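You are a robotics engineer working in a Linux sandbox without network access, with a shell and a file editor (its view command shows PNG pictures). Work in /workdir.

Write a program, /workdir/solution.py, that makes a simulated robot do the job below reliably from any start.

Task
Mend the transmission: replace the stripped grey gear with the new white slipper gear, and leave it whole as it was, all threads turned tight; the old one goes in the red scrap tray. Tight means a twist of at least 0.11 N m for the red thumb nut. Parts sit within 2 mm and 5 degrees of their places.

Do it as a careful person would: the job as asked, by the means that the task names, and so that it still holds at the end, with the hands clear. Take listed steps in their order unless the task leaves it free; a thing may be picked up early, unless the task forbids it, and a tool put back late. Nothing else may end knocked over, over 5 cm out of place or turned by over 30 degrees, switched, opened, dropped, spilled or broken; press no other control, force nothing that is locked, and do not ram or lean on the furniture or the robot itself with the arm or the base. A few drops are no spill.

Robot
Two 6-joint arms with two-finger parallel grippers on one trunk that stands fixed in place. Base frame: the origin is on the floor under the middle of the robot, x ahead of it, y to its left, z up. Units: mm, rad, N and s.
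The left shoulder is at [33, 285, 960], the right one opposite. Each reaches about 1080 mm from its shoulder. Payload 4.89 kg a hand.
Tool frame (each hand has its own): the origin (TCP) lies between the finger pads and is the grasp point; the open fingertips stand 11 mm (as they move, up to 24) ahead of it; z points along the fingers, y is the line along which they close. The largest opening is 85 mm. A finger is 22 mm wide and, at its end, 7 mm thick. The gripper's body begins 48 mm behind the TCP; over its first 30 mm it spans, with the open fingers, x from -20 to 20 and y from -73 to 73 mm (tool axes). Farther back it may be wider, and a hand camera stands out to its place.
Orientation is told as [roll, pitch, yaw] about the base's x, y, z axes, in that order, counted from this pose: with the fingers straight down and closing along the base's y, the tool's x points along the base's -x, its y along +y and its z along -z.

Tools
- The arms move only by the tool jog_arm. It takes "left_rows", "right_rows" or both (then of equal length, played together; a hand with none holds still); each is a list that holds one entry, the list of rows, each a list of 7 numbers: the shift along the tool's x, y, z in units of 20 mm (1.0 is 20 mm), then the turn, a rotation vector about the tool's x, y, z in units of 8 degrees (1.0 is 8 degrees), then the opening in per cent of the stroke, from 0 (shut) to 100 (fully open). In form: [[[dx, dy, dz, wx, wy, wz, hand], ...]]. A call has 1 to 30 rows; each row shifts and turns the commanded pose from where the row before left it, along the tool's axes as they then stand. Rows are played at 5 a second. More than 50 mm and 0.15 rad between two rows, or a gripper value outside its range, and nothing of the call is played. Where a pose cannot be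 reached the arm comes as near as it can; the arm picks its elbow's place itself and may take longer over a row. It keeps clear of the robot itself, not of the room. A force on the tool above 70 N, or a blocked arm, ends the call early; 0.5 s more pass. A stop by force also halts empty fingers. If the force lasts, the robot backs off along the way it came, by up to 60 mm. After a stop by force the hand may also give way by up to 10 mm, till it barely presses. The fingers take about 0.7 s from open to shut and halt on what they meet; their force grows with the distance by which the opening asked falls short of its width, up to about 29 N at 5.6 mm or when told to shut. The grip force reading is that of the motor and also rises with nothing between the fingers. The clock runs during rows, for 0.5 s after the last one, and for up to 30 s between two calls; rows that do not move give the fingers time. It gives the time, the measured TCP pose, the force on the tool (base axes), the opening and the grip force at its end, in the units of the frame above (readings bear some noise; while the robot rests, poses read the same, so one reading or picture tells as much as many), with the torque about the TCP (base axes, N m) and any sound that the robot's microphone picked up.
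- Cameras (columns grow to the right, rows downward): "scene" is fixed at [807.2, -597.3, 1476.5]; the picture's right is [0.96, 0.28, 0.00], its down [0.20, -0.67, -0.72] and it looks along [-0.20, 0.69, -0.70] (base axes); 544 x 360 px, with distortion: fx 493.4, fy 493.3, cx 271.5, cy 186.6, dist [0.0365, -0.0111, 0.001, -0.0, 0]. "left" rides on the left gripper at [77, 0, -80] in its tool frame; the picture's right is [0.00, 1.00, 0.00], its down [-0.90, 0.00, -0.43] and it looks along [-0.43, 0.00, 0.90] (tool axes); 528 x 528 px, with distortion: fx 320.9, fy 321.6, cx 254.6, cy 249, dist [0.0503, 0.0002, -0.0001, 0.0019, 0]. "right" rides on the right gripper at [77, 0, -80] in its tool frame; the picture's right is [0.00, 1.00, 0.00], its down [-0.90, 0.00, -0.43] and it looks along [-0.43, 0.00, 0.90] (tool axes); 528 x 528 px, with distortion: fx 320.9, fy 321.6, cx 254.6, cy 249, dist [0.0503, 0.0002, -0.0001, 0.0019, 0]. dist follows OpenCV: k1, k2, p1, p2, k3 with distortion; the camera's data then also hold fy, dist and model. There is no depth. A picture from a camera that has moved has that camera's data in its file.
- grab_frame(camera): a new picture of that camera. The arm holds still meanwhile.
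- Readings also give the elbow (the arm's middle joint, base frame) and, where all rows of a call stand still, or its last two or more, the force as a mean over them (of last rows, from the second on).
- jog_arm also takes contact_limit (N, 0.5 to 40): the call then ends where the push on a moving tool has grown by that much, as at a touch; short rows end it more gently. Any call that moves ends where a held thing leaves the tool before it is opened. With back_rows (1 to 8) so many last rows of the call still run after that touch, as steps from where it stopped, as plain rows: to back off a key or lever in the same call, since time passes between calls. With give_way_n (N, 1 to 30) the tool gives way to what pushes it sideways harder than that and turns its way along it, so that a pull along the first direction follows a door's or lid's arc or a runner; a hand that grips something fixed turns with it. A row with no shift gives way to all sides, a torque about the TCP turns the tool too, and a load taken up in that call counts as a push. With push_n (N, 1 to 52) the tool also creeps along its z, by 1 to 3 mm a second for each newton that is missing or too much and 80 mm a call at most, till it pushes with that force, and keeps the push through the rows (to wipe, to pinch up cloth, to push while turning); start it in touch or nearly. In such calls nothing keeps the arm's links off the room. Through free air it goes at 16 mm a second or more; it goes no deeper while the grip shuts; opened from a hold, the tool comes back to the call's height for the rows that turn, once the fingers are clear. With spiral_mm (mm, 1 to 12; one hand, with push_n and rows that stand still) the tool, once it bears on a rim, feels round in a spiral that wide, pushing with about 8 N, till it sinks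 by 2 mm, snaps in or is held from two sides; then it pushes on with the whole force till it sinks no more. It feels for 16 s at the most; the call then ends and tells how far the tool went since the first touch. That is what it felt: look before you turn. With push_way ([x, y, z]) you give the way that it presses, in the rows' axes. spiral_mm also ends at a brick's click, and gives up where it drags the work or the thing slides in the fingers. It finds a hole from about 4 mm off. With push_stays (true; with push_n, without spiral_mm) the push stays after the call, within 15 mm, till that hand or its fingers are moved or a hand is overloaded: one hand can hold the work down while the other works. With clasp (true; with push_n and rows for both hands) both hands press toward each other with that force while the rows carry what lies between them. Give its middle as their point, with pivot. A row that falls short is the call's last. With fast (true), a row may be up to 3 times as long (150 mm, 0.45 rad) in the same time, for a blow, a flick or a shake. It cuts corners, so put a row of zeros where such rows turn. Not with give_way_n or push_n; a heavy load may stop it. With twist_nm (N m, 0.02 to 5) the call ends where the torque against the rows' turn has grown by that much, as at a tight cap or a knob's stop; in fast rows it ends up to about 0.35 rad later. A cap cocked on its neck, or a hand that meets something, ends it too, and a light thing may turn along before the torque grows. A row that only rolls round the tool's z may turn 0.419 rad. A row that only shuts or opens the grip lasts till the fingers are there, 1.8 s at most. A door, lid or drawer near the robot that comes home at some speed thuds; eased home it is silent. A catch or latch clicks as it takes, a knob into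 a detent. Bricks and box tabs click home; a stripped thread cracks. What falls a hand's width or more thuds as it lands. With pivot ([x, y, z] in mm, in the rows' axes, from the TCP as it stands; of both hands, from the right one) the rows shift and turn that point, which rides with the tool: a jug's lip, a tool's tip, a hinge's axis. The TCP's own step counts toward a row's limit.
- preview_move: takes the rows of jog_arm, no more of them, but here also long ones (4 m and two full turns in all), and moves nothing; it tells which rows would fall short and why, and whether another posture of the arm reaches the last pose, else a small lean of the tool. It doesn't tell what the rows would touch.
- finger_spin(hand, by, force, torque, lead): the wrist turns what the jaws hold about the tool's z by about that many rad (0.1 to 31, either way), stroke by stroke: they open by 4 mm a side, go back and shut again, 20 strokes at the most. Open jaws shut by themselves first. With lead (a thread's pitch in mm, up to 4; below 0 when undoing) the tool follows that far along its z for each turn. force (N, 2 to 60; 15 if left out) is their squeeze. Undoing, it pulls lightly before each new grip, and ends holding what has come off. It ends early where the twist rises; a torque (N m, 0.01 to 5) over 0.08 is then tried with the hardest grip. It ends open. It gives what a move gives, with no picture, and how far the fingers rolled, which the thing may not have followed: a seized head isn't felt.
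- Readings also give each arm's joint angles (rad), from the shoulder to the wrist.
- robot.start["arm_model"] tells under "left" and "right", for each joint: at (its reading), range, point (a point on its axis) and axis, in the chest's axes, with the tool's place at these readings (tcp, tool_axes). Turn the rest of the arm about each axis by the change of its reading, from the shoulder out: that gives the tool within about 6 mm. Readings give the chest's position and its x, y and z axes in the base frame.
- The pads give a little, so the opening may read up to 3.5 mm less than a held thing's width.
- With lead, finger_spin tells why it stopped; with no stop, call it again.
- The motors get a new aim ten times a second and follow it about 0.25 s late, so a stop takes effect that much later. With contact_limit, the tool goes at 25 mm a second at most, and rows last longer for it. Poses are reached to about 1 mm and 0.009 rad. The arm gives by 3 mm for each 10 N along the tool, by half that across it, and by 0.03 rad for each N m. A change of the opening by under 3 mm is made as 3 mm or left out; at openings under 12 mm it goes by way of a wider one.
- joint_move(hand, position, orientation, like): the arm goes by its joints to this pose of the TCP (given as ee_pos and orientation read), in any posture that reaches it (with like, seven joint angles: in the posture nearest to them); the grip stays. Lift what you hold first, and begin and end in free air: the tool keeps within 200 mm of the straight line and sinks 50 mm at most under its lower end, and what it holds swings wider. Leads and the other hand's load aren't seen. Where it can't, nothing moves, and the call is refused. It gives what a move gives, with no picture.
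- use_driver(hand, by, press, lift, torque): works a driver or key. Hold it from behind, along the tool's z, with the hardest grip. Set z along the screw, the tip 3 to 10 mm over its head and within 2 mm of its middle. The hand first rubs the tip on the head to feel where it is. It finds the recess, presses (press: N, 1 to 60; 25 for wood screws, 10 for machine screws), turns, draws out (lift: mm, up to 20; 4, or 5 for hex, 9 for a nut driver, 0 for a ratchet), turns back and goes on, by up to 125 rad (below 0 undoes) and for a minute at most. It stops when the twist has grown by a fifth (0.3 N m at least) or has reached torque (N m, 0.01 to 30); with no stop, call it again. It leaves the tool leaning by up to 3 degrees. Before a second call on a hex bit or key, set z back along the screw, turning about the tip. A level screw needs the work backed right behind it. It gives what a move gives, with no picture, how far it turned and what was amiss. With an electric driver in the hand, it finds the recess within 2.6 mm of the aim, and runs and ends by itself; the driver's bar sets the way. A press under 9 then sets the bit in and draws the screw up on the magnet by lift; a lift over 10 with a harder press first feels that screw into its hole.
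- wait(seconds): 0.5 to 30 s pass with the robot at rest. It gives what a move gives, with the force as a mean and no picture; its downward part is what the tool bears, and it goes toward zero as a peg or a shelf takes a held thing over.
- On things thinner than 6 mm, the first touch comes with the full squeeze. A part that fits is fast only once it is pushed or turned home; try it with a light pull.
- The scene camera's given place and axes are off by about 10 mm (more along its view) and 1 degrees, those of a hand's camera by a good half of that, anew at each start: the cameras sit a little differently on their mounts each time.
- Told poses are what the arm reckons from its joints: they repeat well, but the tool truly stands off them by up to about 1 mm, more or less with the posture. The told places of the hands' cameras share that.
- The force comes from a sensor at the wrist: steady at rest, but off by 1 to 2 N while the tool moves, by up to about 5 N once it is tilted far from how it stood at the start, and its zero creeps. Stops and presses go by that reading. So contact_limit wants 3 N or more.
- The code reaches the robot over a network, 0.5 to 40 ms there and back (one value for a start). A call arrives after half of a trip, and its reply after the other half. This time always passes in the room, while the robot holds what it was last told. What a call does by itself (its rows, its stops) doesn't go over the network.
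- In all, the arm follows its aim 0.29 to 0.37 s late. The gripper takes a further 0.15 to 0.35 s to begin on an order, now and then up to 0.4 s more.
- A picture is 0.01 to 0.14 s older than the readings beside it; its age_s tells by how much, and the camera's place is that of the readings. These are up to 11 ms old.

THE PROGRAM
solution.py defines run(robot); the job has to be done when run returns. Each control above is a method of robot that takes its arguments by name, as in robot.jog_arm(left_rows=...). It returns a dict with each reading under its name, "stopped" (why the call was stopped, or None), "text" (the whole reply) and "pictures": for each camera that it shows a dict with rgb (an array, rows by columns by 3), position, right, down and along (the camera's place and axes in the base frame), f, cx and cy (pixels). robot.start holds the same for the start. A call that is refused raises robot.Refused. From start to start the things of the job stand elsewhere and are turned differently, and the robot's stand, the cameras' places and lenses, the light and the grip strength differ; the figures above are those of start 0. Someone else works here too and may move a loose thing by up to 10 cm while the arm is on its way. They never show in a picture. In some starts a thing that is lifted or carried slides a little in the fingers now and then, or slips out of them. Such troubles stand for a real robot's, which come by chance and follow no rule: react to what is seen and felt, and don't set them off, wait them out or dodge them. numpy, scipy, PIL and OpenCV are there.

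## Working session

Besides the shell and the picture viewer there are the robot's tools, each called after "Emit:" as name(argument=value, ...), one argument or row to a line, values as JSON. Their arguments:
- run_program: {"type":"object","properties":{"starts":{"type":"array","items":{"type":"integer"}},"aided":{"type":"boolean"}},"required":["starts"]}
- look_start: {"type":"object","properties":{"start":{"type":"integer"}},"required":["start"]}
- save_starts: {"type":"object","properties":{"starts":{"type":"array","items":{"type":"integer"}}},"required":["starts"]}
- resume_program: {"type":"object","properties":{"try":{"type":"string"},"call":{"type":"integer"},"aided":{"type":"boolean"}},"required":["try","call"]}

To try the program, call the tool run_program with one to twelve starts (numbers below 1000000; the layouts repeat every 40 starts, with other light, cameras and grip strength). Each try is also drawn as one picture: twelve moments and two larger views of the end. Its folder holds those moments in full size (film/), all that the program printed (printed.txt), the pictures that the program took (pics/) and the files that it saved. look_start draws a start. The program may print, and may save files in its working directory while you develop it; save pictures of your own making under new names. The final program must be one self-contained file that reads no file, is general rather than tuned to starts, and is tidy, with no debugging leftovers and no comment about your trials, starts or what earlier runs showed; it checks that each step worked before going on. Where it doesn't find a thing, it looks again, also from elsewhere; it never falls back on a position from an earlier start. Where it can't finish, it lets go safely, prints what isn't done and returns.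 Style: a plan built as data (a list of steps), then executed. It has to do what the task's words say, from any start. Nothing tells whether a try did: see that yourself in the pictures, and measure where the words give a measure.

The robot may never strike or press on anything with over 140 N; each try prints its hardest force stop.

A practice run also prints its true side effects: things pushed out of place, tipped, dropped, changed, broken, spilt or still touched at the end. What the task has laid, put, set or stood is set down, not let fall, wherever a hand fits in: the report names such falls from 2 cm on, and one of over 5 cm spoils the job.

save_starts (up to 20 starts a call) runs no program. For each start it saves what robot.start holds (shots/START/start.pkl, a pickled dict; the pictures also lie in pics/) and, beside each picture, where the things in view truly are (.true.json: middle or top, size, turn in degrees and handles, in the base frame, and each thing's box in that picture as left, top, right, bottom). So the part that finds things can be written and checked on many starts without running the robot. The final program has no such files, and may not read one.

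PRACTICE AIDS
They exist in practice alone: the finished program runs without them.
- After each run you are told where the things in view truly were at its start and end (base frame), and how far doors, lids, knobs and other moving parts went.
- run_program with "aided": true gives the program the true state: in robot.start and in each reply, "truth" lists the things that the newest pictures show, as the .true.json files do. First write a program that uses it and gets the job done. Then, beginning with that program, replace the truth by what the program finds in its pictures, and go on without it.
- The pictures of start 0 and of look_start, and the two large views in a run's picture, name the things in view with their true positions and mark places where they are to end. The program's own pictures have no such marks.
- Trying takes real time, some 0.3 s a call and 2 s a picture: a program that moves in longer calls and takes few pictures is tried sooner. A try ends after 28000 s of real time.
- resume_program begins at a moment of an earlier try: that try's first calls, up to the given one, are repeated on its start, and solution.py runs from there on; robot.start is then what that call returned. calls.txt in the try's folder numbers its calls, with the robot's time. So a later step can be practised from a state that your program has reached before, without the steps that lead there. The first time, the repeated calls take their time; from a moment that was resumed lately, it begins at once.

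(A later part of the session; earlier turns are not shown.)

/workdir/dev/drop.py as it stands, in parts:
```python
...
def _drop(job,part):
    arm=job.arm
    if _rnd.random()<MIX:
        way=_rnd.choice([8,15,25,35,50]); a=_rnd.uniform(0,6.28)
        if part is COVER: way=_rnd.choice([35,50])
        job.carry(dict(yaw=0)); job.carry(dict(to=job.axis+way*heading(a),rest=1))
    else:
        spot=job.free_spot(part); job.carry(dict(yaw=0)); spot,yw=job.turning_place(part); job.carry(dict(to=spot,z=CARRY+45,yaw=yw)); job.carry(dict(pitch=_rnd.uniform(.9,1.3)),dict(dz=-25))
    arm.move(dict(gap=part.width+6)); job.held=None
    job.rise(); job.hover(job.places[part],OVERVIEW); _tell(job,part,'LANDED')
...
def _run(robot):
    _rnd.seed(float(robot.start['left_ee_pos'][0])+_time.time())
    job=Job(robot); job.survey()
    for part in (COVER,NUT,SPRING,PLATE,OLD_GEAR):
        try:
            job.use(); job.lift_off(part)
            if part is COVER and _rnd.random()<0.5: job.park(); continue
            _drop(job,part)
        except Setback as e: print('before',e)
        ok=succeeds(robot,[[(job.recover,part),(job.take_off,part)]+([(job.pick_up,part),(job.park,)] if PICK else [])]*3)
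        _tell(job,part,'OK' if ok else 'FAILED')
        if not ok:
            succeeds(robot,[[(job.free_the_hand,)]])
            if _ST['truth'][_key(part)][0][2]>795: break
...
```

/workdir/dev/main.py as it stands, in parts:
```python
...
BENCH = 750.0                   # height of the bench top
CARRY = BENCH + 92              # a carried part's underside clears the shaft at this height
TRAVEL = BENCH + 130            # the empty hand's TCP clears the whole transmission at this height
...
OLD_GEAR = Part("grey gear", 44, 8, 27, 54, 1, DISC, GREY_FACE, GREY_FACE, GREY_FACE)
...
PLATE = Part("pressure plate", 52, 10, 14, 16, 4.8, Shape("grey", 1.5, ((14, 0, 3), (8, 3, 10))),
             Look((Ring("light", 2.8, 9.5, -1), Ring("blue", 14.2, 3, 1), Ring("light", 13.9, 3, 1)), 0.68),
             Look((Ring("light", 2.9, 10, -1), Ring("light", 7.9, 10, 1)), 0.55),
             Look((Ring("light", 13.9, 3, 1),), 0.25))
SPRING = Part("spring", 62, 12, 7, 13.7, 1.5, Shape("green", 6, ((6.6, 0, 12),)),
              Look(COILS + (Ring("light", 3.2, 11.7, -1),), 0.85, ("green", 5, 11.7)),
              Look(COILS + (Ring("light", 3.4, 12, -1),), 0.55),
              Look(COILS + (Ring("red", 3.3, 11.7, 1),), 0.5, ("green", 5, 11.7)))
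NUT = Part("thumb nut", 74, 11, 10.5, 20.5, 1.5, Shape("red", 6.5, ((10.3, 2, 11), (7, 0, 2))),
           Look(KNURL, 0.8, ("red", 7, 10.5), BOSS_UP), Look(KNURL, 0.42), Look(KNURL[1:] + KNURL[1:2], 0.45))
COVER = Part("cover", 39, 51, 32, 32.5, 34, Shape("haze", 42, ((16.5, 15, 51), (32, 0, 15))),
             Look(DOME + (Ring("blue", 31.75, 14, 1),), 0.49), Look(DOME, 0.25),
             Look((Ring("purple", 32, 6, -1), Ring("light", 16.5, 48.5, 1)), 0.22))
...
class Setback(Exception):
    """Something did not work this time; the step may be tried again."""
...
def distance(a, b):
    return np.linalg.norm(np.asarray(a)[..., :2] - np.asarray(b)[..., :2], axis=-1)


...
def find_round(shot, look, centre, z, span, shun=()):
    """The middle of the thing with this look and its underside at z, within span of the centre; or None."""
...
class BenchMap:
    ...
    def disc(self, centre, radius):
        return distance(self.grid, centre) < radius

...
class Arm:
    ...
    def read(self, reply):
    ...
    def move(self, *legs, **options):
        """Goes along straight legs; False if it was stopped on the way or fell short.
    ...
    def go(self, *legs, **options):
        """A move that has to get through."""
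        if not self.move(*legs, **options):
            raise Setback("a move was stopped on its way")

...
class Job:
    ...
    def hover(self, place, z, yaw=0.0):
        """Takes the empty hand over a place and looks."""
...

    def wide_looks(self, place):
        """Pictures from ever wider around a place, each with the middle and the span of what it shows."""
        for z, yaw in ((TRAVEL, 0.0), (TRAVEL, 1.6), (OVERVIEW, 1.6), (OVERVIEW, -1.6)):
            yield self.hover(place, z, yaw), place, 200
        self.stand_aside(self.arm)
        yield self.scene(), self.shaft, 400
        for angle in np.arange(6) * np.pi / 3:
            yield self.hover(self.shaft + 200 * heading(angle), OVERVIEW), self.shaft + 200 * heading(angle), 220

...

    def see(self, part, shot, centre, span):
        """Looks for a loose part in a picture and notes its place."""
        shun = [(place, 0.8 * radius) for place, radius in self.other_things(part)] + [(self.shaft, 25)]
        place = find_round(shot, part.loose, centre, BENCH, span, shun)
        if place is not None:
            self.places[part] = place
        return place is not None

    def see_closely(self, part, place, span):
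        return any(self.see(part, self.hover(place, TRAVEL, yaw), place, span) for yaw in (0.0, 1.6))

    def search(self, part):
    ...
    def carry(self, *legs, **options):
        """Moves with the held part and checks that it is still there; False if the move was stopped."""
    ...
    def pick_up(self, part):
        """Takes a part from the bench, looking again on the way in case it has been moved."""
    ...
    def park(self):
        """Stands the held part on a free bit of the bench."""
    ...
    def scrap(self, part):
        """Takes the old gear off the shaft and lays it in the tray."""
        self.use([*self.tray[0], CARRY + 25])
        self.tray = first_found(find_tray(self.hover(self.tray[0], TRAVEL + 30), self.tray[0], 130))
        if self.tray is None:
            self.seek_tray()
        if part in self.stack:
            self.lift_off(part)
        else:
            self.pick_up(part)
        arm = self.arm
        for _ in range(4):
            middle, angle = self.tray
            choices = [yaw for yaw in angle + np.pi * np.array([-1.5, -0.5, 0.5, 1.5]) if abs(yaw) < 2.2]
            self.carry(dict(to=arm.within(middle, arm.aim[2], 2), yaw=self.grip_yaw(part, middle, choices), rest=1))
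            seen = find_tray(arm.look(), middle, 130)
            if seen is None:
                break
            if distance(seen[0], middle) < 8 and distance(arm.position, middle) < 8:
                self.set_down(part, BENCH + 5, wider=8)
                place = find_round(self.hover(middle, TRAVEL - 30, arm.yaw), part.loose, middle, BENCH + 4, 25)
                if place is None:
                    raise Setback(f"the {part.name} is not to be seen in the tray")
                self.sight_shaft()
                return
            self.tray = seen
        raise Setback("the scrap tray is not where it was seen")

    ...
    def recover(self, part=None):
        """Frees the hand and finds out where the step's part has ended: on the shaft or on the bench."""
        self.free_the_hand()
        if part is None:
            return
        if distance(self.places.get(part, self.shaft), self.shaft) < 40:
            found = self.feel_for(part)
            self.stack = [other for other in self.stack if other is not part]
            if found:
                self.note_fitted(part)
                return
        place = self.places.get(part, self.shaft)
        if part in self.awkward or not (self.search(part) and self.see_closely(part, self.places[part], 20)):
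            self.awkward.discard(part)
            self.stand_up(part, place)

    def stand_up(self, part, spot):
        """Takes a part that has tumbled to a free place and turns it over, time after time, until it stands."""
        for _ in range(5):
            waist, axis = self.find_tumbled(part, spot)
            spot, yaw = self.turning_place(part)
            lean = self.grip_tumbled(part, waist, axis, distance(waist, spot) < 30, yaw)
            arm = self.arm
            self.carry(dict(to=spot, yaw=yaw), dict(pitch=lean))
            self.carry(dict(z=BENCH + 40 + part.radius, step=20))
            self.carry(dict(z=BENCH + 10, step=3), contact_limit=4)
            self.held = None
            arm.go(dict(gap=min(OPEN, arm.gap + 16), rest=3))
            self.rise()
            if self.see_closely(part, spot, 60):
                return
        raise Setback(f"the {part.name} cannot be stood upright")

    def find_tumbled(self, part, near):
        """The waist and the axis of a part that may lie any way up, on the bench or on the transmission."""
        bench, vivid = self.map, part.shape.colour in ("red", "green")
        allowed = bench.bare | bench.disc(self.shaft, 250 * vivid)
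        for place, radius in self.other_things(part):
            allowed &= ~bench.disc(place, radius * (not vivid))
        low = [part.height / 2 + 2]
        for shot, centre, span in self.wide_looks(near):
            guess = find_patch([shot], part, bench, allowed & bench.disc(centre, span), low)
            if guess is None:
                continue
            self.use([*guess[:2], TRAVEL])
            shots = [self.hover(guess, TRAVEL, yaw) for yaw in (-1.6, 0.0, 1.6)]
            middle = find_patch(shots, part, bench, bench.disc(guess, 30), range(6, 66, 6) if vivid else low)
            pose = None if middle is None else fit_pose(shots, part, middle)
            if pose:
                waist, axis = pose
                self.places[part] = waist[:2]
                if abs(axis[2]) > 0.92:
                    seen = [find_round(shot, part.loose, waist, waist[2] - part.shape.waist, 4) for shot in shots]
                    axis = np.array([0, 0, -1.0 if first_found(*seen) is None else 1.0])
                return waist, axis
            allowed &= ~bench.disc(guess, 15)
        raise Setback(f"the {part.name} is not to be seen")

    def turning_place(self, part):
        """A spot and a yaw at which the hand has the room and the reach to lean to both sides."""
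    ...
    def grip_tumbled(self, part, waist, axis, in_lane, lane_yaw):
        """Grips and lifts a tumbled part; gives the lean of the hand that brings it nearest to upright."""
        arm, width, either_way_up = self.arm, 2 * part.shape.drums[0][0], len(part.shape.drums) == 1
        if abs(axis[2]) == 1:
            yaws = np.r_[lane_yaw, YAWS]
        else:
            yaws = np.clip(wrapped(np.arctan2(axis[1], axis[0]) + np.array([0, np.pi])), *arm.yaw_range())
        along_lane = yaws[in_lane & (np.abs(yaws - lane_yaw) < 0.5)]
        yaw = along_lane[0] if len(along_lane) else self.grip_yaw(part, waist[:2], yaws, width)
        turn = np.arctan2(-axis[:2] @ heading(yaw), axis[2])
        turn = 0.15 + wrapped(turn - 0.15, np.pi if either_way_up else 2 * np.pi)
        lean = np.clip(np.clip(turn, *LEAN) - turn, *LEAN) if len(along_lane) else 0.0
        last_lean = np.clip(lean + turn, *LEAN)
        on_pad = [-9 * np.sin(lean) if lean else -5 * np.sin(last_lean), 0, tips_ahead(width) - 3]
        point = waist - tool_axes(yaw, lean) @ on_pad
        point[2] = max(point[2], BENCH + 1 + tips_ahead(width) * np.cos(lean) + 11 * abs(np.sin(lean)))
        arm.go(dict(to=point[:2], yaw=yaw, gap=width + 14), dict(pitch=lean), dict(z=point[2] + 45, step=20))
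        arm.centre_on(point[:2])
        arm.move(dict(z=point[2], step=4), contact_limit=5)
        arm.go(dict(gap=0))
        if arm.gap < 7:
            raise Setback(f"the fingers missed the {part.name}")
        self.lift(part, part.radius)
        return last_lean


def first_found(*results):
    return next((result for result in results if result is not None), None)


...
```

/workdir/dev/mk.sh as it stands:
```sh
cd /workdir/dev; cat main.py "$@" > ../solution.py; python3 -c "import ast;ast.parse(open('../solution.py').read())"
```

```bash
cd /workdir/dev; python3 - <<'E'
s=open('main.py').read()
def rep(a,b):
    global s
    assert s.count(a)==1,(s.count(a),a)
    s=s.replace(a,b)
rep('''    def see(self, part, shot, centre, span):''','''    def see(self, part, shot, centre, span, underside=BENCH):''')
rep('''find_round(shot, part.loose, centre, BENCH, span, shun)''','''find_round(shot, part.loose, centre, underside, span, shun)''')
rep('''    def see_closely(self, part, place, span):
        return any(self.see(part, self.hover(place, TRAVEL, yaw), place, span) for yaw in (0.0, 1.6))
''','''    def see_upright(self, part, shots, centre, span, underside=BENCH):
        """Whether most of the pictures show the part upright, and all in one place."""
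        seen = [self.places[part] for shot in shots if self.see(part, shot, centre, span, underside)]
        return len(seen) > 1 and np.ptp(seen, axis=0).max() < 1.6

    def stands_near(self, part, place, span):
        return self.see_upright(part, self.close_looks(place), place, span)
''')
rep('''    def wide_looks(self, place):''','''    def close_looks(self, place):
        return [self.hover(place, TRAVEL, yaw) for yaw in (-1.6, 0.0, 1.6)]

    def wide_looks(self, place):''')
rep('''self.see_closely(part, self.places[part], 20)''','''self.stands_near(part, self.places[part], 20)''')
rep('''self.see_closely(part, spot, 60)''','''self.stands_near(part, spot, 60)''')
rep('''            shots = [self.hover(guess, TRAVEL, yaw) for yaw in (-1.6, 0.0, 1.6)]
''','''            shots = self.close_looks(guess)
''')
rep('''                self.places[part] = waist[:2]
                if abs(axis[2]) > 0.92:
                    seen = [find_round(shot, part.loose, waist, waist[2] - part.shape.waist, 4) for shot in shots]
                    axis = np.array([0, 0, -1.0 if first_found(*seen) is None else 1.0])
''','''                if abs(axis[2]) > 0.92:
                    underside = waist[2] - part.shape.waist if vivid else BENCH
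                    axis = np.array([0, 0, 1.0 if self.see_upright(part, shots, waist, 2.5, underside) else -1.0])
                self.places[part] = waist[:2]
''')
rep('''            allowed &= ~bench.disc(place, radius * (not vivid))''','''            allowed &= ~bench.disc(place, 1.5 * radius * (not vivid))''')
rep('''        for _ in range(5):
            waist, axis = self.find_tumbled(part, spot)
            spot, yaw = self.turning_place(part)
''','''        for _ in range(5):
            waist, axis = self.find_tumbled(part, spot)
            for other, place in list(self.places.items()):
                if other is not part and distance(place, waist) < other.radius + 35:
                    self.pick_up(other)
                    self.park()
                    waist, axis = self.find_tumbled(part, waist[:2])
            spot, yaw = self.turning_place(part)
''')
rep('''        arm.move(dict(z=point[2], step=4), contact_limit=5)
        arm.go(dict(gap=0))
''','''        if not arm.move(dict(z=point[2], step=4), contact_limit=5) and arm.position[2] > point[2] + 3:
            raise Setback(f"the fingers met something on their way to the {part.name}")
        arm.go(dict(gap=0))
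''')
rep('''                    raise Setback(f"the {part.name} is not to be seen in the tray")
''','''                    raise Setback(f"the {part.name} is not to be seen in the tray")
                del self.places[part]
''')
open('main.py','w').write(s)
d=open('drop.py').read()
d=d.replace("spot,yw=job.turning_place(part); job.carry(dict(to=spot,z=CARRY+45,yaw=yw)); job.carry(dict(pitch=_rnd.uniform(.9,1.3)),dict(dz=-25))","spot,yw=job.turning_place(part); job.carry(dict(to=spot,z=CARRY+45,yaw=yw)); arm.move(dict(pitch=_rnd.uniform(.9,1.3))); arm.move(dict(dz=-25))")
d=d.replace("for part in (COVER,NUT,SPRING,PLATE,OLD_GEAR):","for part in (COVER,NUT,SPRING,PLATE):").replace("if part is COVER and _rnd.random()<0.5","if part is COVER and _rnd.random()<0.4").replace("MIX=0.5","MIX=0.6")
open('drop.py','w').write(d)
E
awk 'length>120{print FILENAME": "FNR}' main.py; python3 -c "import main"; sh mk.sh wrap.py drop.py; grep -n "in_lane\b" main.py | head
```

```text
1130:    def grip_tumbled(self, part, waist, axis, in_lane, lane_yaw):
1137:        along_lane = yaws[in_lane & (np.abs(yaws - lane_yaw) < 0.5)]
```

Emit:
run_program(
  starts=[320,321,322,323,324,325,326,327],
  aided=true,
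)

```text
start 320: the program ran to its end; ended at 452 s after 299 calls; force stops 0; side effects: none; picture: runs/024_start320/film.png
truly, at the start (base frame, mm): white slipper gear middle [833.0, -133.0, 754.0], turned -157.0 degrees; silver pressure plate middle [721.0, 14.0, 807.0], turned -45.0 degrees; green slipper spring middle [721.0, 14.0, 818.0], turned -45.0 degrees; red thumb nut middle [721.0, 14.0, 829.0], turned -45.0 degrees; clear gear cover middle [721.0, 14.0, 815.0], turned -45.0 degrees; stripped grey gear middle [721.0, 14.0, 798.0], turned -45.0 degrees; red scrap tray top [666.0, -72.0, 754.0], turned 53.0 degrees; red scrap tray middle [666.0, -72.0, 761.0], turned 53.0 degrees
truly, at the end (base frame, mm): white slipper gear middle [833.0, -133.0, 754.0], turned -157.0 degrees; silver pressure plate middle [724.0, 135.0, 755.0], turned -58.0 degrees; green slipper spring middle [821.0, -43.0, 756.0], turned -144.0 degrees; red thumb nut middle [584.0, 19.0, 755.0], turned -35.0 degrees; clear gear cover middle [627.0, 106.0, 775.0], turned -45.0 degrees; stripped grey gear middle [722.0, 14.0, 798.0], turned -45.0 degrees; red scrap tray top [666.0, -72.0, 754.0], turned 53.0 degrees; green pack plug middle [889.0, 13.0, 753.0], turned 49.0 degrees; red scrap tray middle [666.0, -72.0, 761.0], turned 53.0 degrees; gold pack plug middle [928.0, 52.0, 753.0], turned 49.0 degrees; sponge middle [841.0, 332.0, 765.0]; charge current dial middle [955.0, 203.0, 806.0], turned to 0.0 degrees (shut -60.0, open 60.0); charger start key middle [987.0, 171.0, 800.0], slid to -0.0 (shut 0.0, open 2.0); gold pack lead middle [965.0, 10.0, 753.0]; pack charger middle [1001.0, 194.0, 776.0], turned -45.0 degrees; load test key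 middle [1083.0, 58.0, 778.0], slid to -0.0 (shut 0.0, open 2.0)
truly, parts that move: charge current dial turns from -60 (shut) to 60 (open) degrees: 0 at the start, 0 to 0 on the way, 0 at the end; charger start key slides from 0 (shut) to 2 (open) mm: -0 at the start, -0 to -0 on the way, -0 at the end; load test key slides from 0 (shut) to 2 (open) mm: -0 at the start, -0 to -0 on the way, -0 at the end
LANDED nut [73.  2.  5.] tilt 0 t=139
Setback: a move was stopped on its way
OK nut [-136.    5.    5.] tilt 0 t=251
LANDED spring [-193.   50.    6.] tilt 90 t=277
OK spring [101. -57.   6.] tilt 180 t=383
LANDED plate [-74.  22.   5.] tilt 0 t=402
OK plate [  4. 121.   5.] tilt 0 t=452

start 321: the program ran to its end; ended at 696 s after 480 calls; force stops 0; side effects: slipper nut on the floor; picture: runs/024_start321/film.png
truly, at the start (base frame, mm): white slipper gear middle [867.0, -147.0, 754.0], turned -29.0 degrees; silver pressure plate middle [792.0, 85.0, 807.0], turned -45.0 degrees; green slipper spring middle [792.0, 85.0, 818.0], turned -45.0 degrees; red thumb nut middle [792.0, 85.0, 829.0], turned -45.0 degrees; clear gear cover middle [792.0, 85.0, 815.0], turned -45.0 degrees; stripped grey gear middle [792.0, 85.0, 798.0], turned -45.0 degrees; red scrap tray top [888.0, 113.0, 757.0], turned -131.0 degrees
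truly, at the end (base frame, mm): white slipper gear middle [867.0, -147.0, 754.0], turned -29.0 degrees; silver pressure plate middle [704.0, 163.0, 755.0], turned 0.0 degrees; green slipper spring middle [774.0, 200.0, 756.0], turned 57.0 degrees; red thumb nut middle [119.0, -779.0, 11.0], turned -132.0 degrees; clear gear cover middle [659.0, 74.0, 775.0], turned -134.0 degrees; stripped grey gear middle [792.0, 85.0, 798.0], turned -45.0 degrees; red scrap tray top [885.0, 120.0, 757.0], turned -130.0 degrees; red scrap tray middle [885.0, 120.0, 764.0], turned -130.0 degrees; green pack plug middle [960.0, 83.0, 753.0], turned 49.0 degrees; gold pack plug middle [998.0, 122.0, 753.0], turned 49.0 degrees; sponge middle [912.0, 403.0, 765.0]; green pack lead middle [997.0, 42.0, 753.0]; gold pack lead middle [1036.0, 81.0, 753.0]; green label pack middle [1064.0, -25.0, 758.0], turned -45.0 degrees; gold label pack middle [1103.0, 14.0, 758.0], turned -45.0 degrees
truly, parts that move: charge current dial turns from -60 (shut) to 60 (open) degrees: 0 at the start, 0 to 0 on the way, 0 at the end; charger start key slides from 0 (shut) to 2 (open) mm: -0 at the start, -0 to -0 on the way, -0 at the end; load test key slides from 0 (shut) to 2 (open) mm: -0 at the start, -0 to -0 on the way, -0 at the end
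LANDED cover [-132.  -10.   25.] tilt 180 t=45
Setback: the fingers met something on their way to the cover
Setback: the fingers met something on their way to the cover
Setback: the fingers met something on their way to the cover
FAILED cover [-132.  -10.   25.] tilt 180 t=212
LANDED nut [-550. -728. -739.] tilt 90 t=306
Setback: the fingers met something on their way to the thumb nut
Setback: the fingers met something on their way to the thumb nut
Setback: the fingers met something on their way to the thumb nut
FAILED nut [-672. -863. -739.] tilt 90 t=479
LANDED spring [-35.  89.   6.] tilt 90 t=501
OK spring [-17. 116.   6.] tilt 0 t=629
LANDED plate [-123.  126.    5.] tilt 0 t=655
OK plate [-87.  79.   5.] tilt 0 t=695

start 322: the program ran to its end; ended at 877 s after 562 calls; force stops 0; side effects: none; picture: runs/024_start322/film.png
truly, at the start (base frame, mm): white slipper gear middle [788.0, -53.0, 754.0], turned 98.0 degrees; silver pressure plate middle [651.0, 14.0, 807.0], turned -45.0 degrees; green slipper spring middle [651.0, 14.0, 818.0], turned -45.0 degrees; red thumb nut middle [651.0, 14.0, 829.0], turned -45.0 degrees; clear gear cover middle [651.0, 14.0, 815.0], turned -45.0 degrees; stripped grey gear middle [651.0, 14.0, 798.0], turned -45.0 degrees; red scrap tray top [584.0, -89.0, 754.0], turned -161.0 degrees; sponge middle [771.0, 332.0, 765.0]; charge current dial middle [885.0, 203.0, 806.0], turned to 0.0 degrees (shut -60.0, open 60.0); red scrap tray middle [584.0, -89.0, 761.0], turned -161.0 degrees; charger start key middle [916.0, 171.0, 800.0], slid to -0.0 (shut 0.0, open 2.0); green pack plug middle [818.0, 13.0, 753.0], turned 49.0 degrees; pack charger middle [930.0, 194.0, 776.0], turned -45.0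 degrees; gold pack plug middle [857.0, 52.0, 753.0], turned 49.0 degrees
truly, at the end (base frame, mm): white slipper gear middle [788.0, -53.0, 754.0], turned 98.0 degrees; silver pressure plate middle [663.0, 136.0, 755.0], turned 23.0 degrees; green slipper spring middle [532.0, 14.0, 756.0], turned -55.0 degrees; red thumb nut middle [706.0, -96.0, 755.0], turned -54.0 degrees; clear gear cover middle [559.0, 104.0, 775.0], turned -122.0 degrees; stripped grey gear middle [651.0, 14.0, 798.0], turned -45.0 degrees; red scrap tray top [584.0, -89.0, 754.0], turned -161.0 degrees; green pack plug middle [818.0, 13.0, 753.0], turned 49.0 degrees; gold pack plug middle [857.0, 52.0, 753.0], turned 49.0 degrees; charge current dial middle [885.0, 203.0, 806.0], turned to 0.0 degrees (shut -60.0, open 60.0); charger start key middle [916.0, 171.0, 800.0], slid to -0.0 (shut 0.0, open 2.0); sponge middle [771.0, 332.0, 765.0]; red scrap tray middle [584.0, -89.0, 761.0], turned -161.0 degrees; green pack lead middle [855.0, -29.0, 753.0]; gold pack lead middle [894.0, 10.0, 753.0]; pack charger middle [930.0, 194.0, 776.0], turned -45.0 degrees
truly, parts that move: charge current dial turns from -60 (shut) to 60 (open) degrees: 0 at the start, 0 to 0 on the way, 0 at the end; charger start key slides from 0 (shut) to 2 (open) mm: -0 at the start, -0 to -0 on the way, -0 at the end; load test key slides from 0 (shut) to 2 (open) mm: -0 at the start, -0 to -0 on the way, -0 at the end
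LANDED cover [-63. 109.  25.] tilt 0 t=50
OK cover [-90.  90.  25.] tilt 0 t=94
LANDED nut [ 21. 114.  11.] tilt 90 t=189
OK nut [  57. -110.    5.] tilt 0 t=297
before the spring slipped out
OK spring [-117.   -0.    6.] tilt 0 t=353
LANDED plate [ -4. 140.   5.] tilt 180 t=378
Setback: the pressure plate slipped out
Setback: the pressure plate slipped out
Setback: the pressure plate cannot be stood upright
FAILED plate [ 14. 122.   5.] tilt 180 t=875

start 323: the program ran to its end; ended at 1344 s after 833 calls; force stops 0; side effects: none; picture: runs/024_start323/film.png
truly, at the start (base frame, mm): white slipper gear middle [751.0, -105.0, 754.0], turned 57.0 degrees; silver pressure plate middle [686.0, -21.0, 807.0], turned -45.0 degrees; green slipper spring middle [686.0, -21.0, 818.0], turned -45.0 degrees; red thumb nut middle [686.0, -21.0, 829.0], turned -45.0 degrees; clear gear cover middle [686.0, -21.0, 815.0], turned -45.0 degrees; stripped grey gear middle [686.0, -21.0, 798.0], turned -45.0 degrees; red scrap tray top [613.0, -107.0, 754.0], turned 61.0 degrees; red scrap tray middle [613.0, -107.0, 761.0], turned 61.0 degrees; sponge middle [806.0, 297.0, 765.0]
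truly, at the end (base frame, mm): white slipper gear middle [751.0, -105.0, 754.0], turned 57.0 degrees; silver pressure plate middle [849.0, -129.0, 755.0], turned -113.0 degrees; green slipper spring middle [683.0, 94.0, 756.0], turned 168.0 degrees; red thumb nut middle [619.0, -34.0, 755.0], turned 179.0 degrees; clear gear cover middle [594.0, 68.0, 775.0], turned -170.0 degrees; stripped grey gear middle [686.0, -22.0, 798.0], turned -46.0 degrees; red scrap tray top [613.0, -107.0, 754.0], turned 61.0 degrees; green pack lead middle [891.0, -64.0, 753.0]; green pack plug middle [854.0, -23.0, 753.0], turned 49.0 degrees; green label pack middle [958.0, -131.0, 758.0], turned -45.0 degrees; gold pack lead middle [930.0, -25.0, 753.0]; gold pack plug middle [892.0, 16.0, 753.0], turned 49.0 degrees; gold label pack middle [997.0, -92.0, 758.0], turned -45.0 degrees; red scrap tray middle [613.0, -107.0, 761.0], turned 61.0 degrees; load test key middle [1048.0, 23.0, 778.0], slid to -0.0 (shut 0.0, open 2.0); charger start key middle [952.0, 136.0, 800.0], slid to -0.0 (shut 0.0, open 2.0)
truly, parts that move: charge current dial turns from -60 (shut) to 60 (open) degrees: 0 at the start, 0 to 0 on the way, 0 at the end; charger start key slides from 0 (shut) to 2 (open) mm: -0 at the start, -0 to -0 on the way, -0 at the end; load test key slides from 0 (shut) to 2 (open) mm: -0 at the start, -0 to -0 on the way, -0 at the end
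LANDED cover [-53. 138.  25.] tilt 0 t=54
OK cover [-90.  90.  25.] tilt 0 t=100
LANDED nut [-65. -12.   5.] tilt 180 t=193
Setback: the fingers met something on their way to the thumb nut
Setback: the fingers met something on their way to the thumb nut
Setback: the fingers met something on their way to the thumb nut
FAILED nut [-65. -12.   5.] tilt 180 t=357
LANDED spring [-8. 17. 60.] tilt 157 t=375
OK spring [ -1. 116.   6.] tilt 180 t=483
LANDED plate [98. 61.  5.] tilt 180 t=511
Setback: the pressure plate cannot be stood upright
Setback: the pressure plate cannot be stood upright
Setback: the pressure plate cannot be stood upright
FAILED plate [ 165. -107.    5.] tilt 180 t=1342

start 324: the program ran to its end; ended at 501 s after 334 calls; force stops 0; side effects: none; picture: runs/024_start324/film.png
truly, at the start (base frame, mm): white slipper gear middle [761.0, -115.0, 754.0], turned -92.0 degrees; silver pressure plate middle [721.0, 14.0, 807.0], turned -45.0 degrees; green slipper spring middle [721.0, 14.0, 818.0], turned -45.0 degrees; red thumb nut middle [721.0, 14.0, 829.0], turned -45.0 degrees; clear gear cover middle [721.0, 14.0, 815.0], turned -45.0 degrees; stripped grey gear middle [721.0, 14.0, 798.0], turned -45.0 degrees; red scrap tray top [552.0, 71.0, 754.0], turned -45.0 degrees; red scrap tray middle [552.0, 71.0, 761.0], turned -45.0 degrees; sponge middle [841.0, 332.0, 765.0]; charge current dial middle [955.0, 203.0, 806.0], turned to 0.0 degrees (shut -60.0, open 60.0)
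truly, at the end (base frame, mm): white slipper gear middle [761.0, -115.0, 754.0], turned -92.0 degrees; silver pressure plate middle [750.0, 126.0, 755.0], turned -1.0 degrees; green slipper spring middle [818.0, -47.0, 756.0], turned -149.0 degrees; red thumb nut middle [670.0, 118.0, 755.0], turned -147.0 degrees; clear gear cover middle [610.0, -68.0, 775.0], turned -46.0 degrees; stripped grey gear middle [721.0, 15.0, 798.0], turned -45.0 degrees; red scrap tray top [552.0, 71.0, 754.0], turned -45.0 degrees; green pack plug middle [889.0, 13.0, 753.0], turned 49.0 degrees; gold pack plug middle [928.0, 52.0, 753.0], turned 49.0 degrees; red scrap tray middle [552.0, 71.0, 761.0], turned -45.0 degrees; charge current dial middle [955.0, 203.0, 806.0], turned to 0.0 degrees (shut -60.0, open 60.0); sponge middle [841.0, 332.0, 765.0]; charger start key middle [987.0, 171.0, 800.0], slid to -0.0 (shut 0.0, open 2.0); green pack lead middle [926.0, -29.0, 753.0]; gold pack lead middle [965.0, 10.0, 753.0]; pack charger middle [1001.0, 194.0, 776.0], turned -45.0 degrees
truly, parts that move: charge current dial turns from -60 (shut) to 60 (open) degrees: 0 at the start, 0 to 0 on the way, 0 at the end; charger start key slides from 0 (shut) to 2 (open) mm: -0 at the start, -0 to -0 on the way, -0 at the end; load test key slides from 0 (shut) to 2 (open) mm: -0 at the start, -0 to -0 on the way, -0 at the end
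LANDED nut [ -11. -191.    5.] tilt 0 t=145
OK nut [-50. 104.   5.] tilt 0 t=184
LANDED spring [80. 15.  6.] tilt 90 t=203
OK spring [ 98. -61.   6.] tilt 0 t=318
LANDED plate [ -26. -119.    5.] tilt 0 t=336
Setback: the fingers met something on their way to the pressure plate
OK plate [ 30. 112.   5.] tilt 0 t=500

start 325: the program ran to its end; ended at 989 s after 677 calls; force stops 0; side effects: slipper cover on the floor; picture: runs/024_start325/film.png
truly, at the start (base frame, mm): white slipper gear middle [742.0, -118.0, 754.0], turned -151.0 degrees; silver pressure plate middle [686.0, -21.0, 807.0], turned -45.0 degrees; green slipper spring middle [686.0, -21.0, 818.0], turned -45.0 degrees; red thumb nut middle [686.0, -21.0, 829.0], turned -45.0 degrees; clear gear cover middle [686.0, -21.0, 815.0], turned -45.0 degrees; stripped grey gear middle [686.0, -21.0, 798.0], turned -45.0 degrees; red scrap tray top [665.0, -175.0, 754.0], turned -46.0 degrees; red scrap tray middle [665.0, -175.0, 761.0], turned -46.0 degrees; sponge middle [806.0, 297.0, 765.0]; charge current dial middle [920.0, 168.0, 806.0], turned to 0.0 degrees (shut -60.0, open 60.0)
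truly, at the end (base frame, mm): white slipper gear middle [742.0, -118.0, 754.0], turned -151.0 degrees; silver pressure plate middle [582.0, 30.0, 755.0], turned -157.0 degrees; green slipper spring middle [571.0, -41.0, 756.0], turned -157.0 degrees; red thumb nut middle [643.0, 85.0, 755.0], turned -137.0 degrees; clear gear cover middle [265.0, 945.0, 25.0], turned 138.0 degrees; stripped grey gear middle [686.0, -21.0, 798.0], turned -45.0 degrees; red scrap tray top [665.0, -175.0, 754.0], turned -46.0 degrees; red scrap tray middle [665.0, -175.0, 761.0], turned -46.0 degrees; green pack plug middle [854.0, -22.0, 753.0], turned 49.0 degrees; gold pack plug middle [892.0, 17.0, 753.0], turned 49.0 degrees; green pack lead middle [891.0, -64.0, 753.0]; sponge middle [806.0, 297.0, 765.0]; gold pack lead middle [930.0, -25.0, 753.0]; charge current dial middle [920.0, 168.0, 806.0], turned to 0.0 degrees (shut -60.0, open 60.0); charger start key middle [952.0, 136.0, 800.0], slid to -0.0 (shut 0.0, open 2.0); pack charger middle [965.0, 159.0, 776.0], turned -45.0 degrees
truly, parts that move: charge current dial turns from -60 (shut) to 60 (open) degrees: 0 at the start, 0 to 0 on the way, 0 at the end; charger start key slides from 0 (shut) to 2 (open) mm: -0 at the start, -0 to -0 on the way, -0 at the end; load test key slides from 0 (shut) to 2 (open) mm: -0 at the start, -0 to -0 on the way, -0 at the end
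LANDED cover [-375.  953. -725.] tilt 115 t=45
Setback: the white gear does not stay where it is seen
Setback: the fingers missed the cover
Setback: the fingers missed the cover
FAILED cover [-420.  966. -725.] tilt 115 t=442
LANDED nut [ 44. 120.   5.] tilt 180 t=537
OK nut [-114.  -19.    5.] tilt 0 t=751
LANDED spring [-108.   20.    6.] tilt 90 t=779
OK spring [-114.  -20.    6.] tilt 0 t=923
LANDED plate [-136.   94.    5.] tilt 0 t=950
OK plate [-103.   51.    5.] tilt 0 t=989

start 326: the program ran to its end; ended at 468 s after 334 calls; force stops 0; side effects: none; picture: runs/024_start326/film.png
truly, at the start (base frame, mm): white slipper gear middle [813.0, -174.0, 754.0], turned 35.0 degrees; silver pressure plate middle [651.0, -56.0, 807.0], turned -45.0 degrees; green slipper spring middle [651.0, -56.0, 818.0], turned -45.0 degrees; red thumb nut middle [651.0, -56.0, 829.0], turned -45.0 degrees; clear gear cover middle [651.0, -56.0, 815.0], turned -45.0 degrees; stripped grey gear middle [651.0, -56.0, 798.0], turned -45.0 degrees; red scrap tray top [481.0, 0.0, 754.0], turned -45.0 degrees; red scrap tray middle [481.0, 0.0, 761.0], turned -45.0 degrees; sponge middle [771.0, 262.0, 765.0]
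truly, at the end (base frame, mm): white slipper gear middle [813.0, -174.0, 754.0], turned 35.0 degrees; silver pressure plate middle [717.0, -150.0, 755.0], turned 166.0 degrees; green slipper spring middle [540.0, -91.0, 756.0], turned 97.0 degrees; red thumb nut middle [634.0, -170.0, 755.0], turned -172.0 degrees; clear gear cover middle [669.0, 80.0, 775.0], turned -70.0 degrees; stripped grey gear middle [650.0, -56.0, 798.0], turned -45.0 degrees; red scrap tray top [481.0, 0.0, 754.0], turned -45.0 degrees; green pack plug middle [818.0, -58.0, 753.0], turned 49.0 degrees; green pack lead middle [855.0, -99.0, 753.0]; gold pack lead middle [894.0, -60.0, 753.0]; green label pack middle [923.0, -166.0, 758.0], turned -45.0 degrees; gold label pack middle [962.0, -127.0, 758.0], turned -45.0 degrees; red scrap tray middle [481.0, 0.0, 761.0], turned -45.0 degrees; charger start key middle [916.0, 101.0, 800.0], slid to -0.0 (shut 0.0, open 2.0); load test key middle [1013.0, -12.0, 778.0], slid to -0.0 (shut 0.0, open 2.0); charge current dial middle [885.0, 133.0, 806.0], turned to 0.0 degrees (shut -60.0, open 60.0)
truly, parts that move: charge current dial turns from -60 (shut) to 60 (open) degrees: 0 at the start, 0 to 0 on the way, 0 at the end; charger start key slides from 0 (shut) to 2 (open) mm: -0 at the start, -0 to -0 on the way, -0 at the end; load test key slides from 0 (shut) to 2 (open) mm: -0 at the start, -0 to -0 on the way, -0 at the end
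LANDED cover [-151.  -59.   25.] tilt 0 t=46
OK cover [-86. -85.  25.] tilt 0 t=88
LANDED nut [-46. -73.   5.] tilt 0 t=178
Setback: the fingers met something on their way to the thumb nut
OK nut [ -16. -113.    5.] tilt 0 t=319
LANDED spring [40. 52.  6.] tilt 0 t=336
Setback: the spring slipped out
OK spring [-110.  -34.    6.] tilt 0 t=415
before the pressure plate slipped out
OK plate [ 67. -93.   5.] tilt 0 t=468

start 327: the program ran to its end; ended at 1344 s after 854 calls; force stops 0; side effects: slipper cover on the floor; picture: runs/024_start327/film.png
truly, at the start (base frame, mm): white slipper gear middle [767.0, -228.0, 754.0], turned 102.0 degrees; silver pressure plate middle [686.0, -21.0, 807.0], turned -45.0 degrees; green slipper spring middle [686.0, -21.0, 818.0], turned -45.0 degrees; red thumb nut middle [686.0, -21.0, 829.0], turned -45.0 degrees; clear gear cover middle [686.0, -21.0, 815.0], turned -45.0 degrees; stripped grey gear middle [686.0, -21.0, 798.0], turned -45.0 degrees; red scrap tray top [516.0, 36.0, 754.0], turned -45.0 degrees; red scrap tray middle [516.0, 36.0, 761.0], turned -45.0 degrees; sponge middle [806.0, 297.0, 765.0]
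truly, at the end (base frame, mm): white slipper gear middle [767.0, -228.0, 754.0], turned 102.0 degrees; silver pressure plate middle [808.0, -43.0, 755.0], turned -83.0 degrees; green slipper spring middle [650.0, 88.0, 756.0], turned -174.0 degrees; red thumb nut middle [670.0, -136.0, 755.0], turned 72.0 degrees; clear gear cover middle [213.0, 773.0, 25.0], turned 155.0 degrees; stripped grey gear middle [686.0, -21.0, 798.0], turned -45.0 degrees; red scrap tray top [516.0, 36.0, 754.0], turned -45.0 degrees; green pack plug middle [854.0, -22.0, 753.0], turned 49.0 degrees; green pack lead middle [891.0, -64.0, 753.0]; gold pack plug middle [892.0, 17.0, 753.0], turned 49.0 degrees; gold pack lead middle [930.0, -25.0, 753.0]; green label pack middle [958.0, -130.0, 758.0], turned -45.0 degrees; gold label pack middle [997.0, -92.0, 758.0], turned -45.0 degrees; charger start key middle [952.0, 136.0, 800.0], slid to -0.0 (shut 0.0, open 2.0); charge current dial middle [920.0, 168.0, 806.0], turned to 0.0 degrees (shut -60.0, open 60.0); load test key middle [1048.0, 23.0, 778.0], slid to -0.0 (shut 0.0, open 2.0)
truly, parts that move: charge current dial turns from -60 (shut) to 60 (open) degrees: 0 at the start, 0 to 0 on the way, 0 at the end; charger start key slides from 0 (shut) to 2 (open) mm: -0 at the start, -0 to -0 on the way, -0 at the end; load test key slides from 0 (shut) to 2 (open) mm: -0 at the start, -0 to -0 on the way, -0 at the end
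LANDED cover [-59. -38.  26.] tilt 119 t=48
Setback: the fingers met something on their way to the cover
Setback: the fingers missed the cover
Setback: the fingers missed the cover
FAILED cover [-472.  794. -725.] tilt 115 t=303
LANDED nut [47. 47.  5.] tilt 0 t=398
OK nut [ -15. -115.    5.] tilt 0 t=441
LANDED spring [-62. 102.   6.] tilt 0 t=459
OK spring [-35. 109.   6.] tilt 0 t=510
LANDED plate [-37. -64.   5.] tilt 180 t=530
Setback: the pressure plate cannot be stood upright
Setback: the pressure plate cannot be stood upright
Setback: the pressure plate cannot be stood upright
FAILED plate [123. -22.   5.] tilt 180 t=1341
```

```bash
cd /workdir/runs; for f in $(grep -l "slipped out" */log.txt); do echo "== $f"; grep -B1 -A40 "SETBACK.*slipped out" $f | grep -E -B1 "SETBACK.*slipped|TRUE" | grep -v -E "^--|pic |find |hover" | cut -c1-140 | head -5; done 2>/dev/null | head -120; ls -d */ | wc -l
```

```text
== 015_start49/log.txt
[133.2 #72] r take_off>park>settle [ 669.4 -136.2  867.8] yaw 0.61 gap 0.0 sq 23.6 f [ 0.4 -0.1 -0.7] tw -0.04 
[133.2 #72] SETBACK the thumb nut slipped out
[137.8 #77]       TRUE nut [672.0, -125.0, 755.0] yaw -71.0 tilt 0
[160.2 #92]       TRUE spring [574.0, 13.0, 756.0] yaw -80.0 tilt 0
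[179.1 #105]       TRUE plate [620.0, 75.0, 755.0] yaw -56.0 tilt 0
== 015_start60/log.txt
[132.1 #69] r take_off>park>settle [ 449.8 -449.4 1080.2] yaw 0.00 gap 85.1 sq 0.1 f [-0.2  0.1  0.3] tw 0.01 
[132.1 #69] SETBACK the thumb nut slipped out
[136.2 #73]       TRUE nut [853.0, 107.0, 755.0] yaw -82.0 tilt 0
[155.1 #85]       TRUE spring [761.0, -100.0, 756.0] yaw -10.0 tilt 0
[175.6 #98]       TRUE plate [689.0, -124.0, 755.0] yaw -67.0 tilt 0
== 019_start103/log.txt
[178.4 #103] l take_off>park>set_down>settle [794.3  90.  806.8] yaw 1.20 gap 0.0 sq 28.4 f [0.  0.3 1.1] tw 0.0 
[178.4 #103] SETBACK the pressure plate slipped out
[184.7 #108]       TRUE plate [793.0, 89.0, 755.0] yaw -3.0 tilt 0
[201.8 #119] l scrap [518.6 107.3 863.2] yaw 0.78 gap 52.0 sq 35.3 f [0.4 0.6 0.3] tw -0.02 
[201.8 #120]       TRUE old [518.0, 107.0, 846.0] yaw 0.0 tilt 0
== 019_start121/log.txt
[321.1 #191] l fit>pick_up>lift>settle [806.6 197.9 862.3] yaw 0.60 gap 0.0 sq 21.2 f [ 0.   0.3 -0.1] tw 0.0 
[321.1 #191] SETBACK the spring slipped out
[343.1 #207] l fit>line_up [793.2  84.  867.4] yaw -0.00 gap 13.5 sq 27.5 f [ 0.3  0.6 -0.1] tw -0.01 
[343.1 #208]       TRUE spring [793.0, 84.0, 848.0] yaw -99.0 tilt 0
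[351.7 #213]       TRUE spring [792.0, 84.0, 818.0] yaw -99.0 tilt 0
== 019_start156/log.txt
[178.0 #97] r take_off>park>settle [734.   83.3 870.4] yaw 0.20 gap 0.0 sq 28.5 f [ 0.1 -0.1  0.7] tw 0.01 
[178.0 #97] SETBACK the pressure plate slipped out
[182.2 #101]       TRUE plate [735.0, 84.0, 755.0] yaw -19.0 tilt 0
[198.7 #111] r scrap>settle [ 685.1 -181.3  862.9] yaw 1.00 gap 0.0 sq 19.8 f [-0.1  0.4  0.3] tw -0.02 
[198.7 #111] SETBACK the grey gear slipped out
== 019_start25/log.txt
[135.8 #69] r take_off>park>set_down>settle [634.4  82.3 804.9] yaw -0.40 gap 0.0 sq 28.7 f [0.6 0.2 0.1] tw 0.01 
[135.8 #69] SETBACK the thumb nut slipped out
[140.8 #73]       TRUE nut [636.0, 83.0, 755.0] yaw -129.0 tilt 0
[160.0 #86]       TRUE spring [774.0, -93.0, 756.0] yaw -34.0 tilt 0
[182.8 #102]       TRUE plate [714.0, 91.0, 755.0] yaw -22.0 tilt 0
== 021_start207/log.txt
[252.4 #155] r fit>put_on>line_up>settle [688.1 -21.2 871.2] yaw 0.01 gap 0.0 sq 32.6 f [0.3 0.  0. ] tw -0.01 
[252.4 #155] SETBACK the pressure plate slipped out
[256.6 #159]       TRUE plate [752.0, -61.0, 755.0] yaw -20.0 tilt 0
[286.6 #179] r fit>put_on>line_up [685.  -20.5 870.8] yaw 0.00 gap 15.5 sq 40.6 f [ 1.3 -0.1  0. ] tw -0.01 
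[286.6 #180]       TRUE plate [686.0, -21.0, 847.0] yaw -147.0 tilt 0
== 023_start316/log.txt
[227.1 #140] r park>settle [678.   83.3 868.9] yaw -0.77 gap 0.0 sq 24.9 f [0.1 0.5 0.5] tw -0.01 
[227.1 #140] SETBACK the spring slipped out
[232.8 #145]       TRUE spring [699.0, 79.0, 756.0] yaw -53.0 tilt 0
[259.4 #165]       TRUE spring [650.0, 89.0, 756.0] yaw -4.0 tilt 0
== 023_start317/log.txt
[826.7 #573] l recover>stand_up [672.8 235.  820.4] yaw 0.42 gap 26.2 sq 33.0 f [-0.1  0.7 14.8] tw 0.11 stops so far: 1, the hardest at 70 
[826.7 #573] SETBACK the grey gear slipped out
== 024_start322/log.txt
[312.1 #195] r _drop>settle [680.  118.3 886.9] yaw -0.79 gap 0.0 sq 23.2 f [ 0.3 -0.2 -0.6] tw 0.01 
[312.1 #195] SETBACK the spring slipped out
[317.9 #200]       TRUE spring [677.0, 109.0, 756.0] yaw -158.0 tilt 0
[353.0 #224]       TRUE spring [532.0, 14.0, 756.0] yaw -55.0 tilt 0
[523.2 #336] r recover>stand_up>settle [681.3 117.7 789.7] yaw -0.80 gap 0.0 sq 22.1 f [ 0.1 -0.1  0.2] tw 0.05 
== 024_start326/log.txt
[379.9 #267] r park>settle [540.2 -90.3 868.9] yaw -0.00 gap 0.0 sq 23.3 f [-1.  -0.9 -0.4] tw 0.0 
[379.9 #267] SETBACK the spring slipped out
[384.1 #271]       TRUE spring [559.0, -81.0, 756.0] yaw 97.0 tilt 0
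[415.1 #295]       TRUE spring [540.0, -91.0, 756.0] yaw 97.0 tilt 0
[431.5 #305] r _drop>settle [ 718.4 -176.   887.3] yaw -1.99 gap 0.0 sq 24.7 f [-0.7  0.1 -0.1] tw -0.01 
87
```

```bash
cd /workdir/runs; f=024_start327/log.txt; awk '/== LANDED plate/,/SETBACK/' $f | cut -c1-190 | grep -E "SETBACK|pose|grip_tumbled |stand_up \[|TRUE|stopped" | grep -v -E "centre_on|pic " | head -36
```

```text
[571.0 #388]       pose pressure plate from [647.  -85.4 757. ] (array([648.6, -84.9, 759.3]), array([  7. ,  -6.5, -99.5]), 'tilt 174')
[575.1 #389] r recover>stand_up>grip_tumbled [646.7 -88.6 824.7] yaw 0.81 gap 42.4 sq 0.2 f [-0.3 -0.5  0.3] tw 0.02 
[579.3 #391] r recover>stand_up>grip_tumbled [646.  -87.3 779.6] yaw 0.81 gap 42.4 sq 0.1 f [-0.3 -0.6  0.3] tw 0.04 
[581.5 #392] r recover>stand_up>grip_tumbled [646.  -87.3 779.6] yaw 0.81 gap 27.9 sq 34.9 f [-0.1 -0.6  0. ] tw 0.04 
[589.9 #394] r recover>stand_up [828.4 -95.9 884.7] yaw -1.19 gap 27.9 sq 34.6 f [-1.1  1.4  1.9] tw -0.08 
[591.6 #395] r recover>stand_up [828.4 -96.2 803.6] yaw -1.18 gap 27.9 sq 34.8 f [-0.2  1.4  1.8] tw 0.02 
[594.3 #396] r recover>stand_up [828.7 -96.  777.9] yaw -1.18 gap 27.9 sq 34.5 f [-0.3  1.6  3. ] tw 0.01 stopped in row 11 (right hand): TOUCH
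[596.2 #397] r recover>stand_up [828.7 -96.  777.9] yaw -1.18 gap 43.7 sq 0.1 f [-0.2  1.3  1.6] tw 0.0 
[619.5 #417]       pose pressure plate from [821.  -75.4 757. ] (array([820.3, -73.2, 759.2]), array([  1.3,   8. , -99.7]), 'tilt 175')
[627.4 #418] r recover>stand_up>grip_tumbled [818.3 -64.8 824.5] yaw -1.19 gap 42.0 sq 0.0 f [-0.1 -0.9 -1.5] tw 0.07 
[633.8 #422] r recover>stand_up>grip_tumbled [817.9 -66.6 779.3] yaw -1.19 gap 42.0 sq 0.2 f [-0.3  0.2 -1.4] tw 0.03 
[635.8 #423] r recover>stand_up>grip_tumbled [817.9 -66.6 779.3] yaw -1.19 gap 27.5 sq 34.2 f [-0.6  0.3 -1.5] tw 0.05 
[642.2 #425] r recover>stand_up [816.  -67.1 884.6] yaw -1.18 gap 27.5 sq 34.6 f [0.1 0.6 1.5] tw -0.01 
[643.9 #426] r recover>stand_up [816.  -67.3 804.1] yaw -1.18 gap 27.5 sq 34.5 f [-0.5  0.7  1.9] tw -0.05 
[647.0 #427] r recover>stand_up [816.3 -66.8 773.6] yaw -1.18 gap 27.5 sq 34.7 f [-0.1  1.6  3.4] tw 0.0 stopped in row 13 (right hand): TOUCH
[648.9 #428] r recover>stand_up [816.3 -66.8 773.6] yaw -1.18 gap 43.7 sq 0.0 f [-0.1  1.1  2.6] tw -0.01 
[653.4 #431]       TRUE plate [804.0, -25.0, 755.0] yaw -152.0 tilt 180
[671.5 #448]       pose pressure plate from [803.  -25.4 757. ] (array([803.9, -24.5, 759.1]), array([ -6.8,   4.5, -99.7]), 'tilt 175')
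[678.0 #449] r recover>stand_up>grip_tumbled [801.8 -21.5 825.1] yaw -0.79 gap 42.0 sq 0.1 f [-0.6 -0.8  0.5] tw -0.01 
[684.4 #453] r recover>stand_up>grip_tumbled [801.7 -21.9 779.5] yaw -0.79 gap 42.0 sq 0.1 f [-0.8  0.  -0.1] tw 0.04 
[686.6 #454] r recover>stand_up>grip_tumbled [800.7 -21.9 779.5] yaw -0.79 gap 27.3 sq 35.1 f [-1.1  0.   0.2] tw 0.01 
[692.7 #456] r recover>stand_up [815.9 -66.9 884.1] yaw -1.19 gap 27.3 sq 35.0 f [-0.4  1.2  1.6] tw -0.02 
[694.4 #457] r recover>stand_up [816.2 -66.9 803.5] yaw -1.19 gap 27.3 sq 34.4 f [-1.1  1.2  1.6] tw -0.09 
[697.1 #458] r recover>stand_up [816.5 -66.5 778.6] yaw -1.19 gap 27.3 sq 35.1 f [0.  1.3 2.7] tw -0.01 stopped in row 11 (right hand): TOUCH
[699.0 #459] r recover>stand_up [816.5 -66.5 778.6] yaw -1.19 gap 43.3 sq 0.1 f [-0.2  1.5  2.2] tw 0.01 
[704.1 #462]       TRUE plate [806.0, -43.0, 755.0] yaw -175.0 tilt 180
[722.2 #479]       pose pressure plate from [807.  -45.4 757. ] (array([806.8, -42.9, 758.5]), array([  -0. ,    0.5, -100. ]), 'tilt 179')
[730.1 #480] r recover>stand_up>grip_tumbled [804.3 -35.7 823.4] yaw -1.19 gap 42.4 sq 0.0 f [ 0.3 -0.3 -2.4] tw 0.0 
[733.2 #481] r recover>stand_up>grip_tumbled [804.2 -35.4 778.4] yaw -1.19 gap 42.4 sq 0.1 f [ 0.  -0.6 -1.8] tw 0.05 
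[735.4 #482] r recover>stand_up>grip_tumbled [804.2 -35.3 778.6] yaw -1.19 gap 27.3 sq 34.3 f [-0.4 -0.5 -1.6] tw 0.07 
[741.8 #484] r recover>stand_up [816.  -67.1 884.7] yaw -1.18 gap 27.3 sq 34.6 f [0.  1.  1.1] tw 0.03 
[743.5 #485] r recover>stand_up [815.8 -67.1 804. ] yaw -1.18 gap 27.3 sq 34.9 f [-0.6  1.4  1.8] tw -0.03 
[746.7 #486] r recover>stand_up [816.2 -67.1 773.7] yaw -1.18 gap 27.3 sq 35.5 f [-0.8  0.9  3. ] tw -0.06 stopped in row 13 (right hand): TOUCH
[748.8 #487] r recover>stand_up [816.2 -67.1 773.7] yaw -1.18 gap 43.3 sq 0.1 f [-0.4  0.8  1.6] tw -0.06 
[753.5 #490]       TRUE plate [798.0, -29.0, 755.0] yaw -170.0 tilt 180
[771.6 #507]       pose pressure plate from [797.  -29.4 757. ] (array([798.5, -28.6, 759.2]), array([  5.6,  -6.6, -99.6]), 'tilt 175')
```

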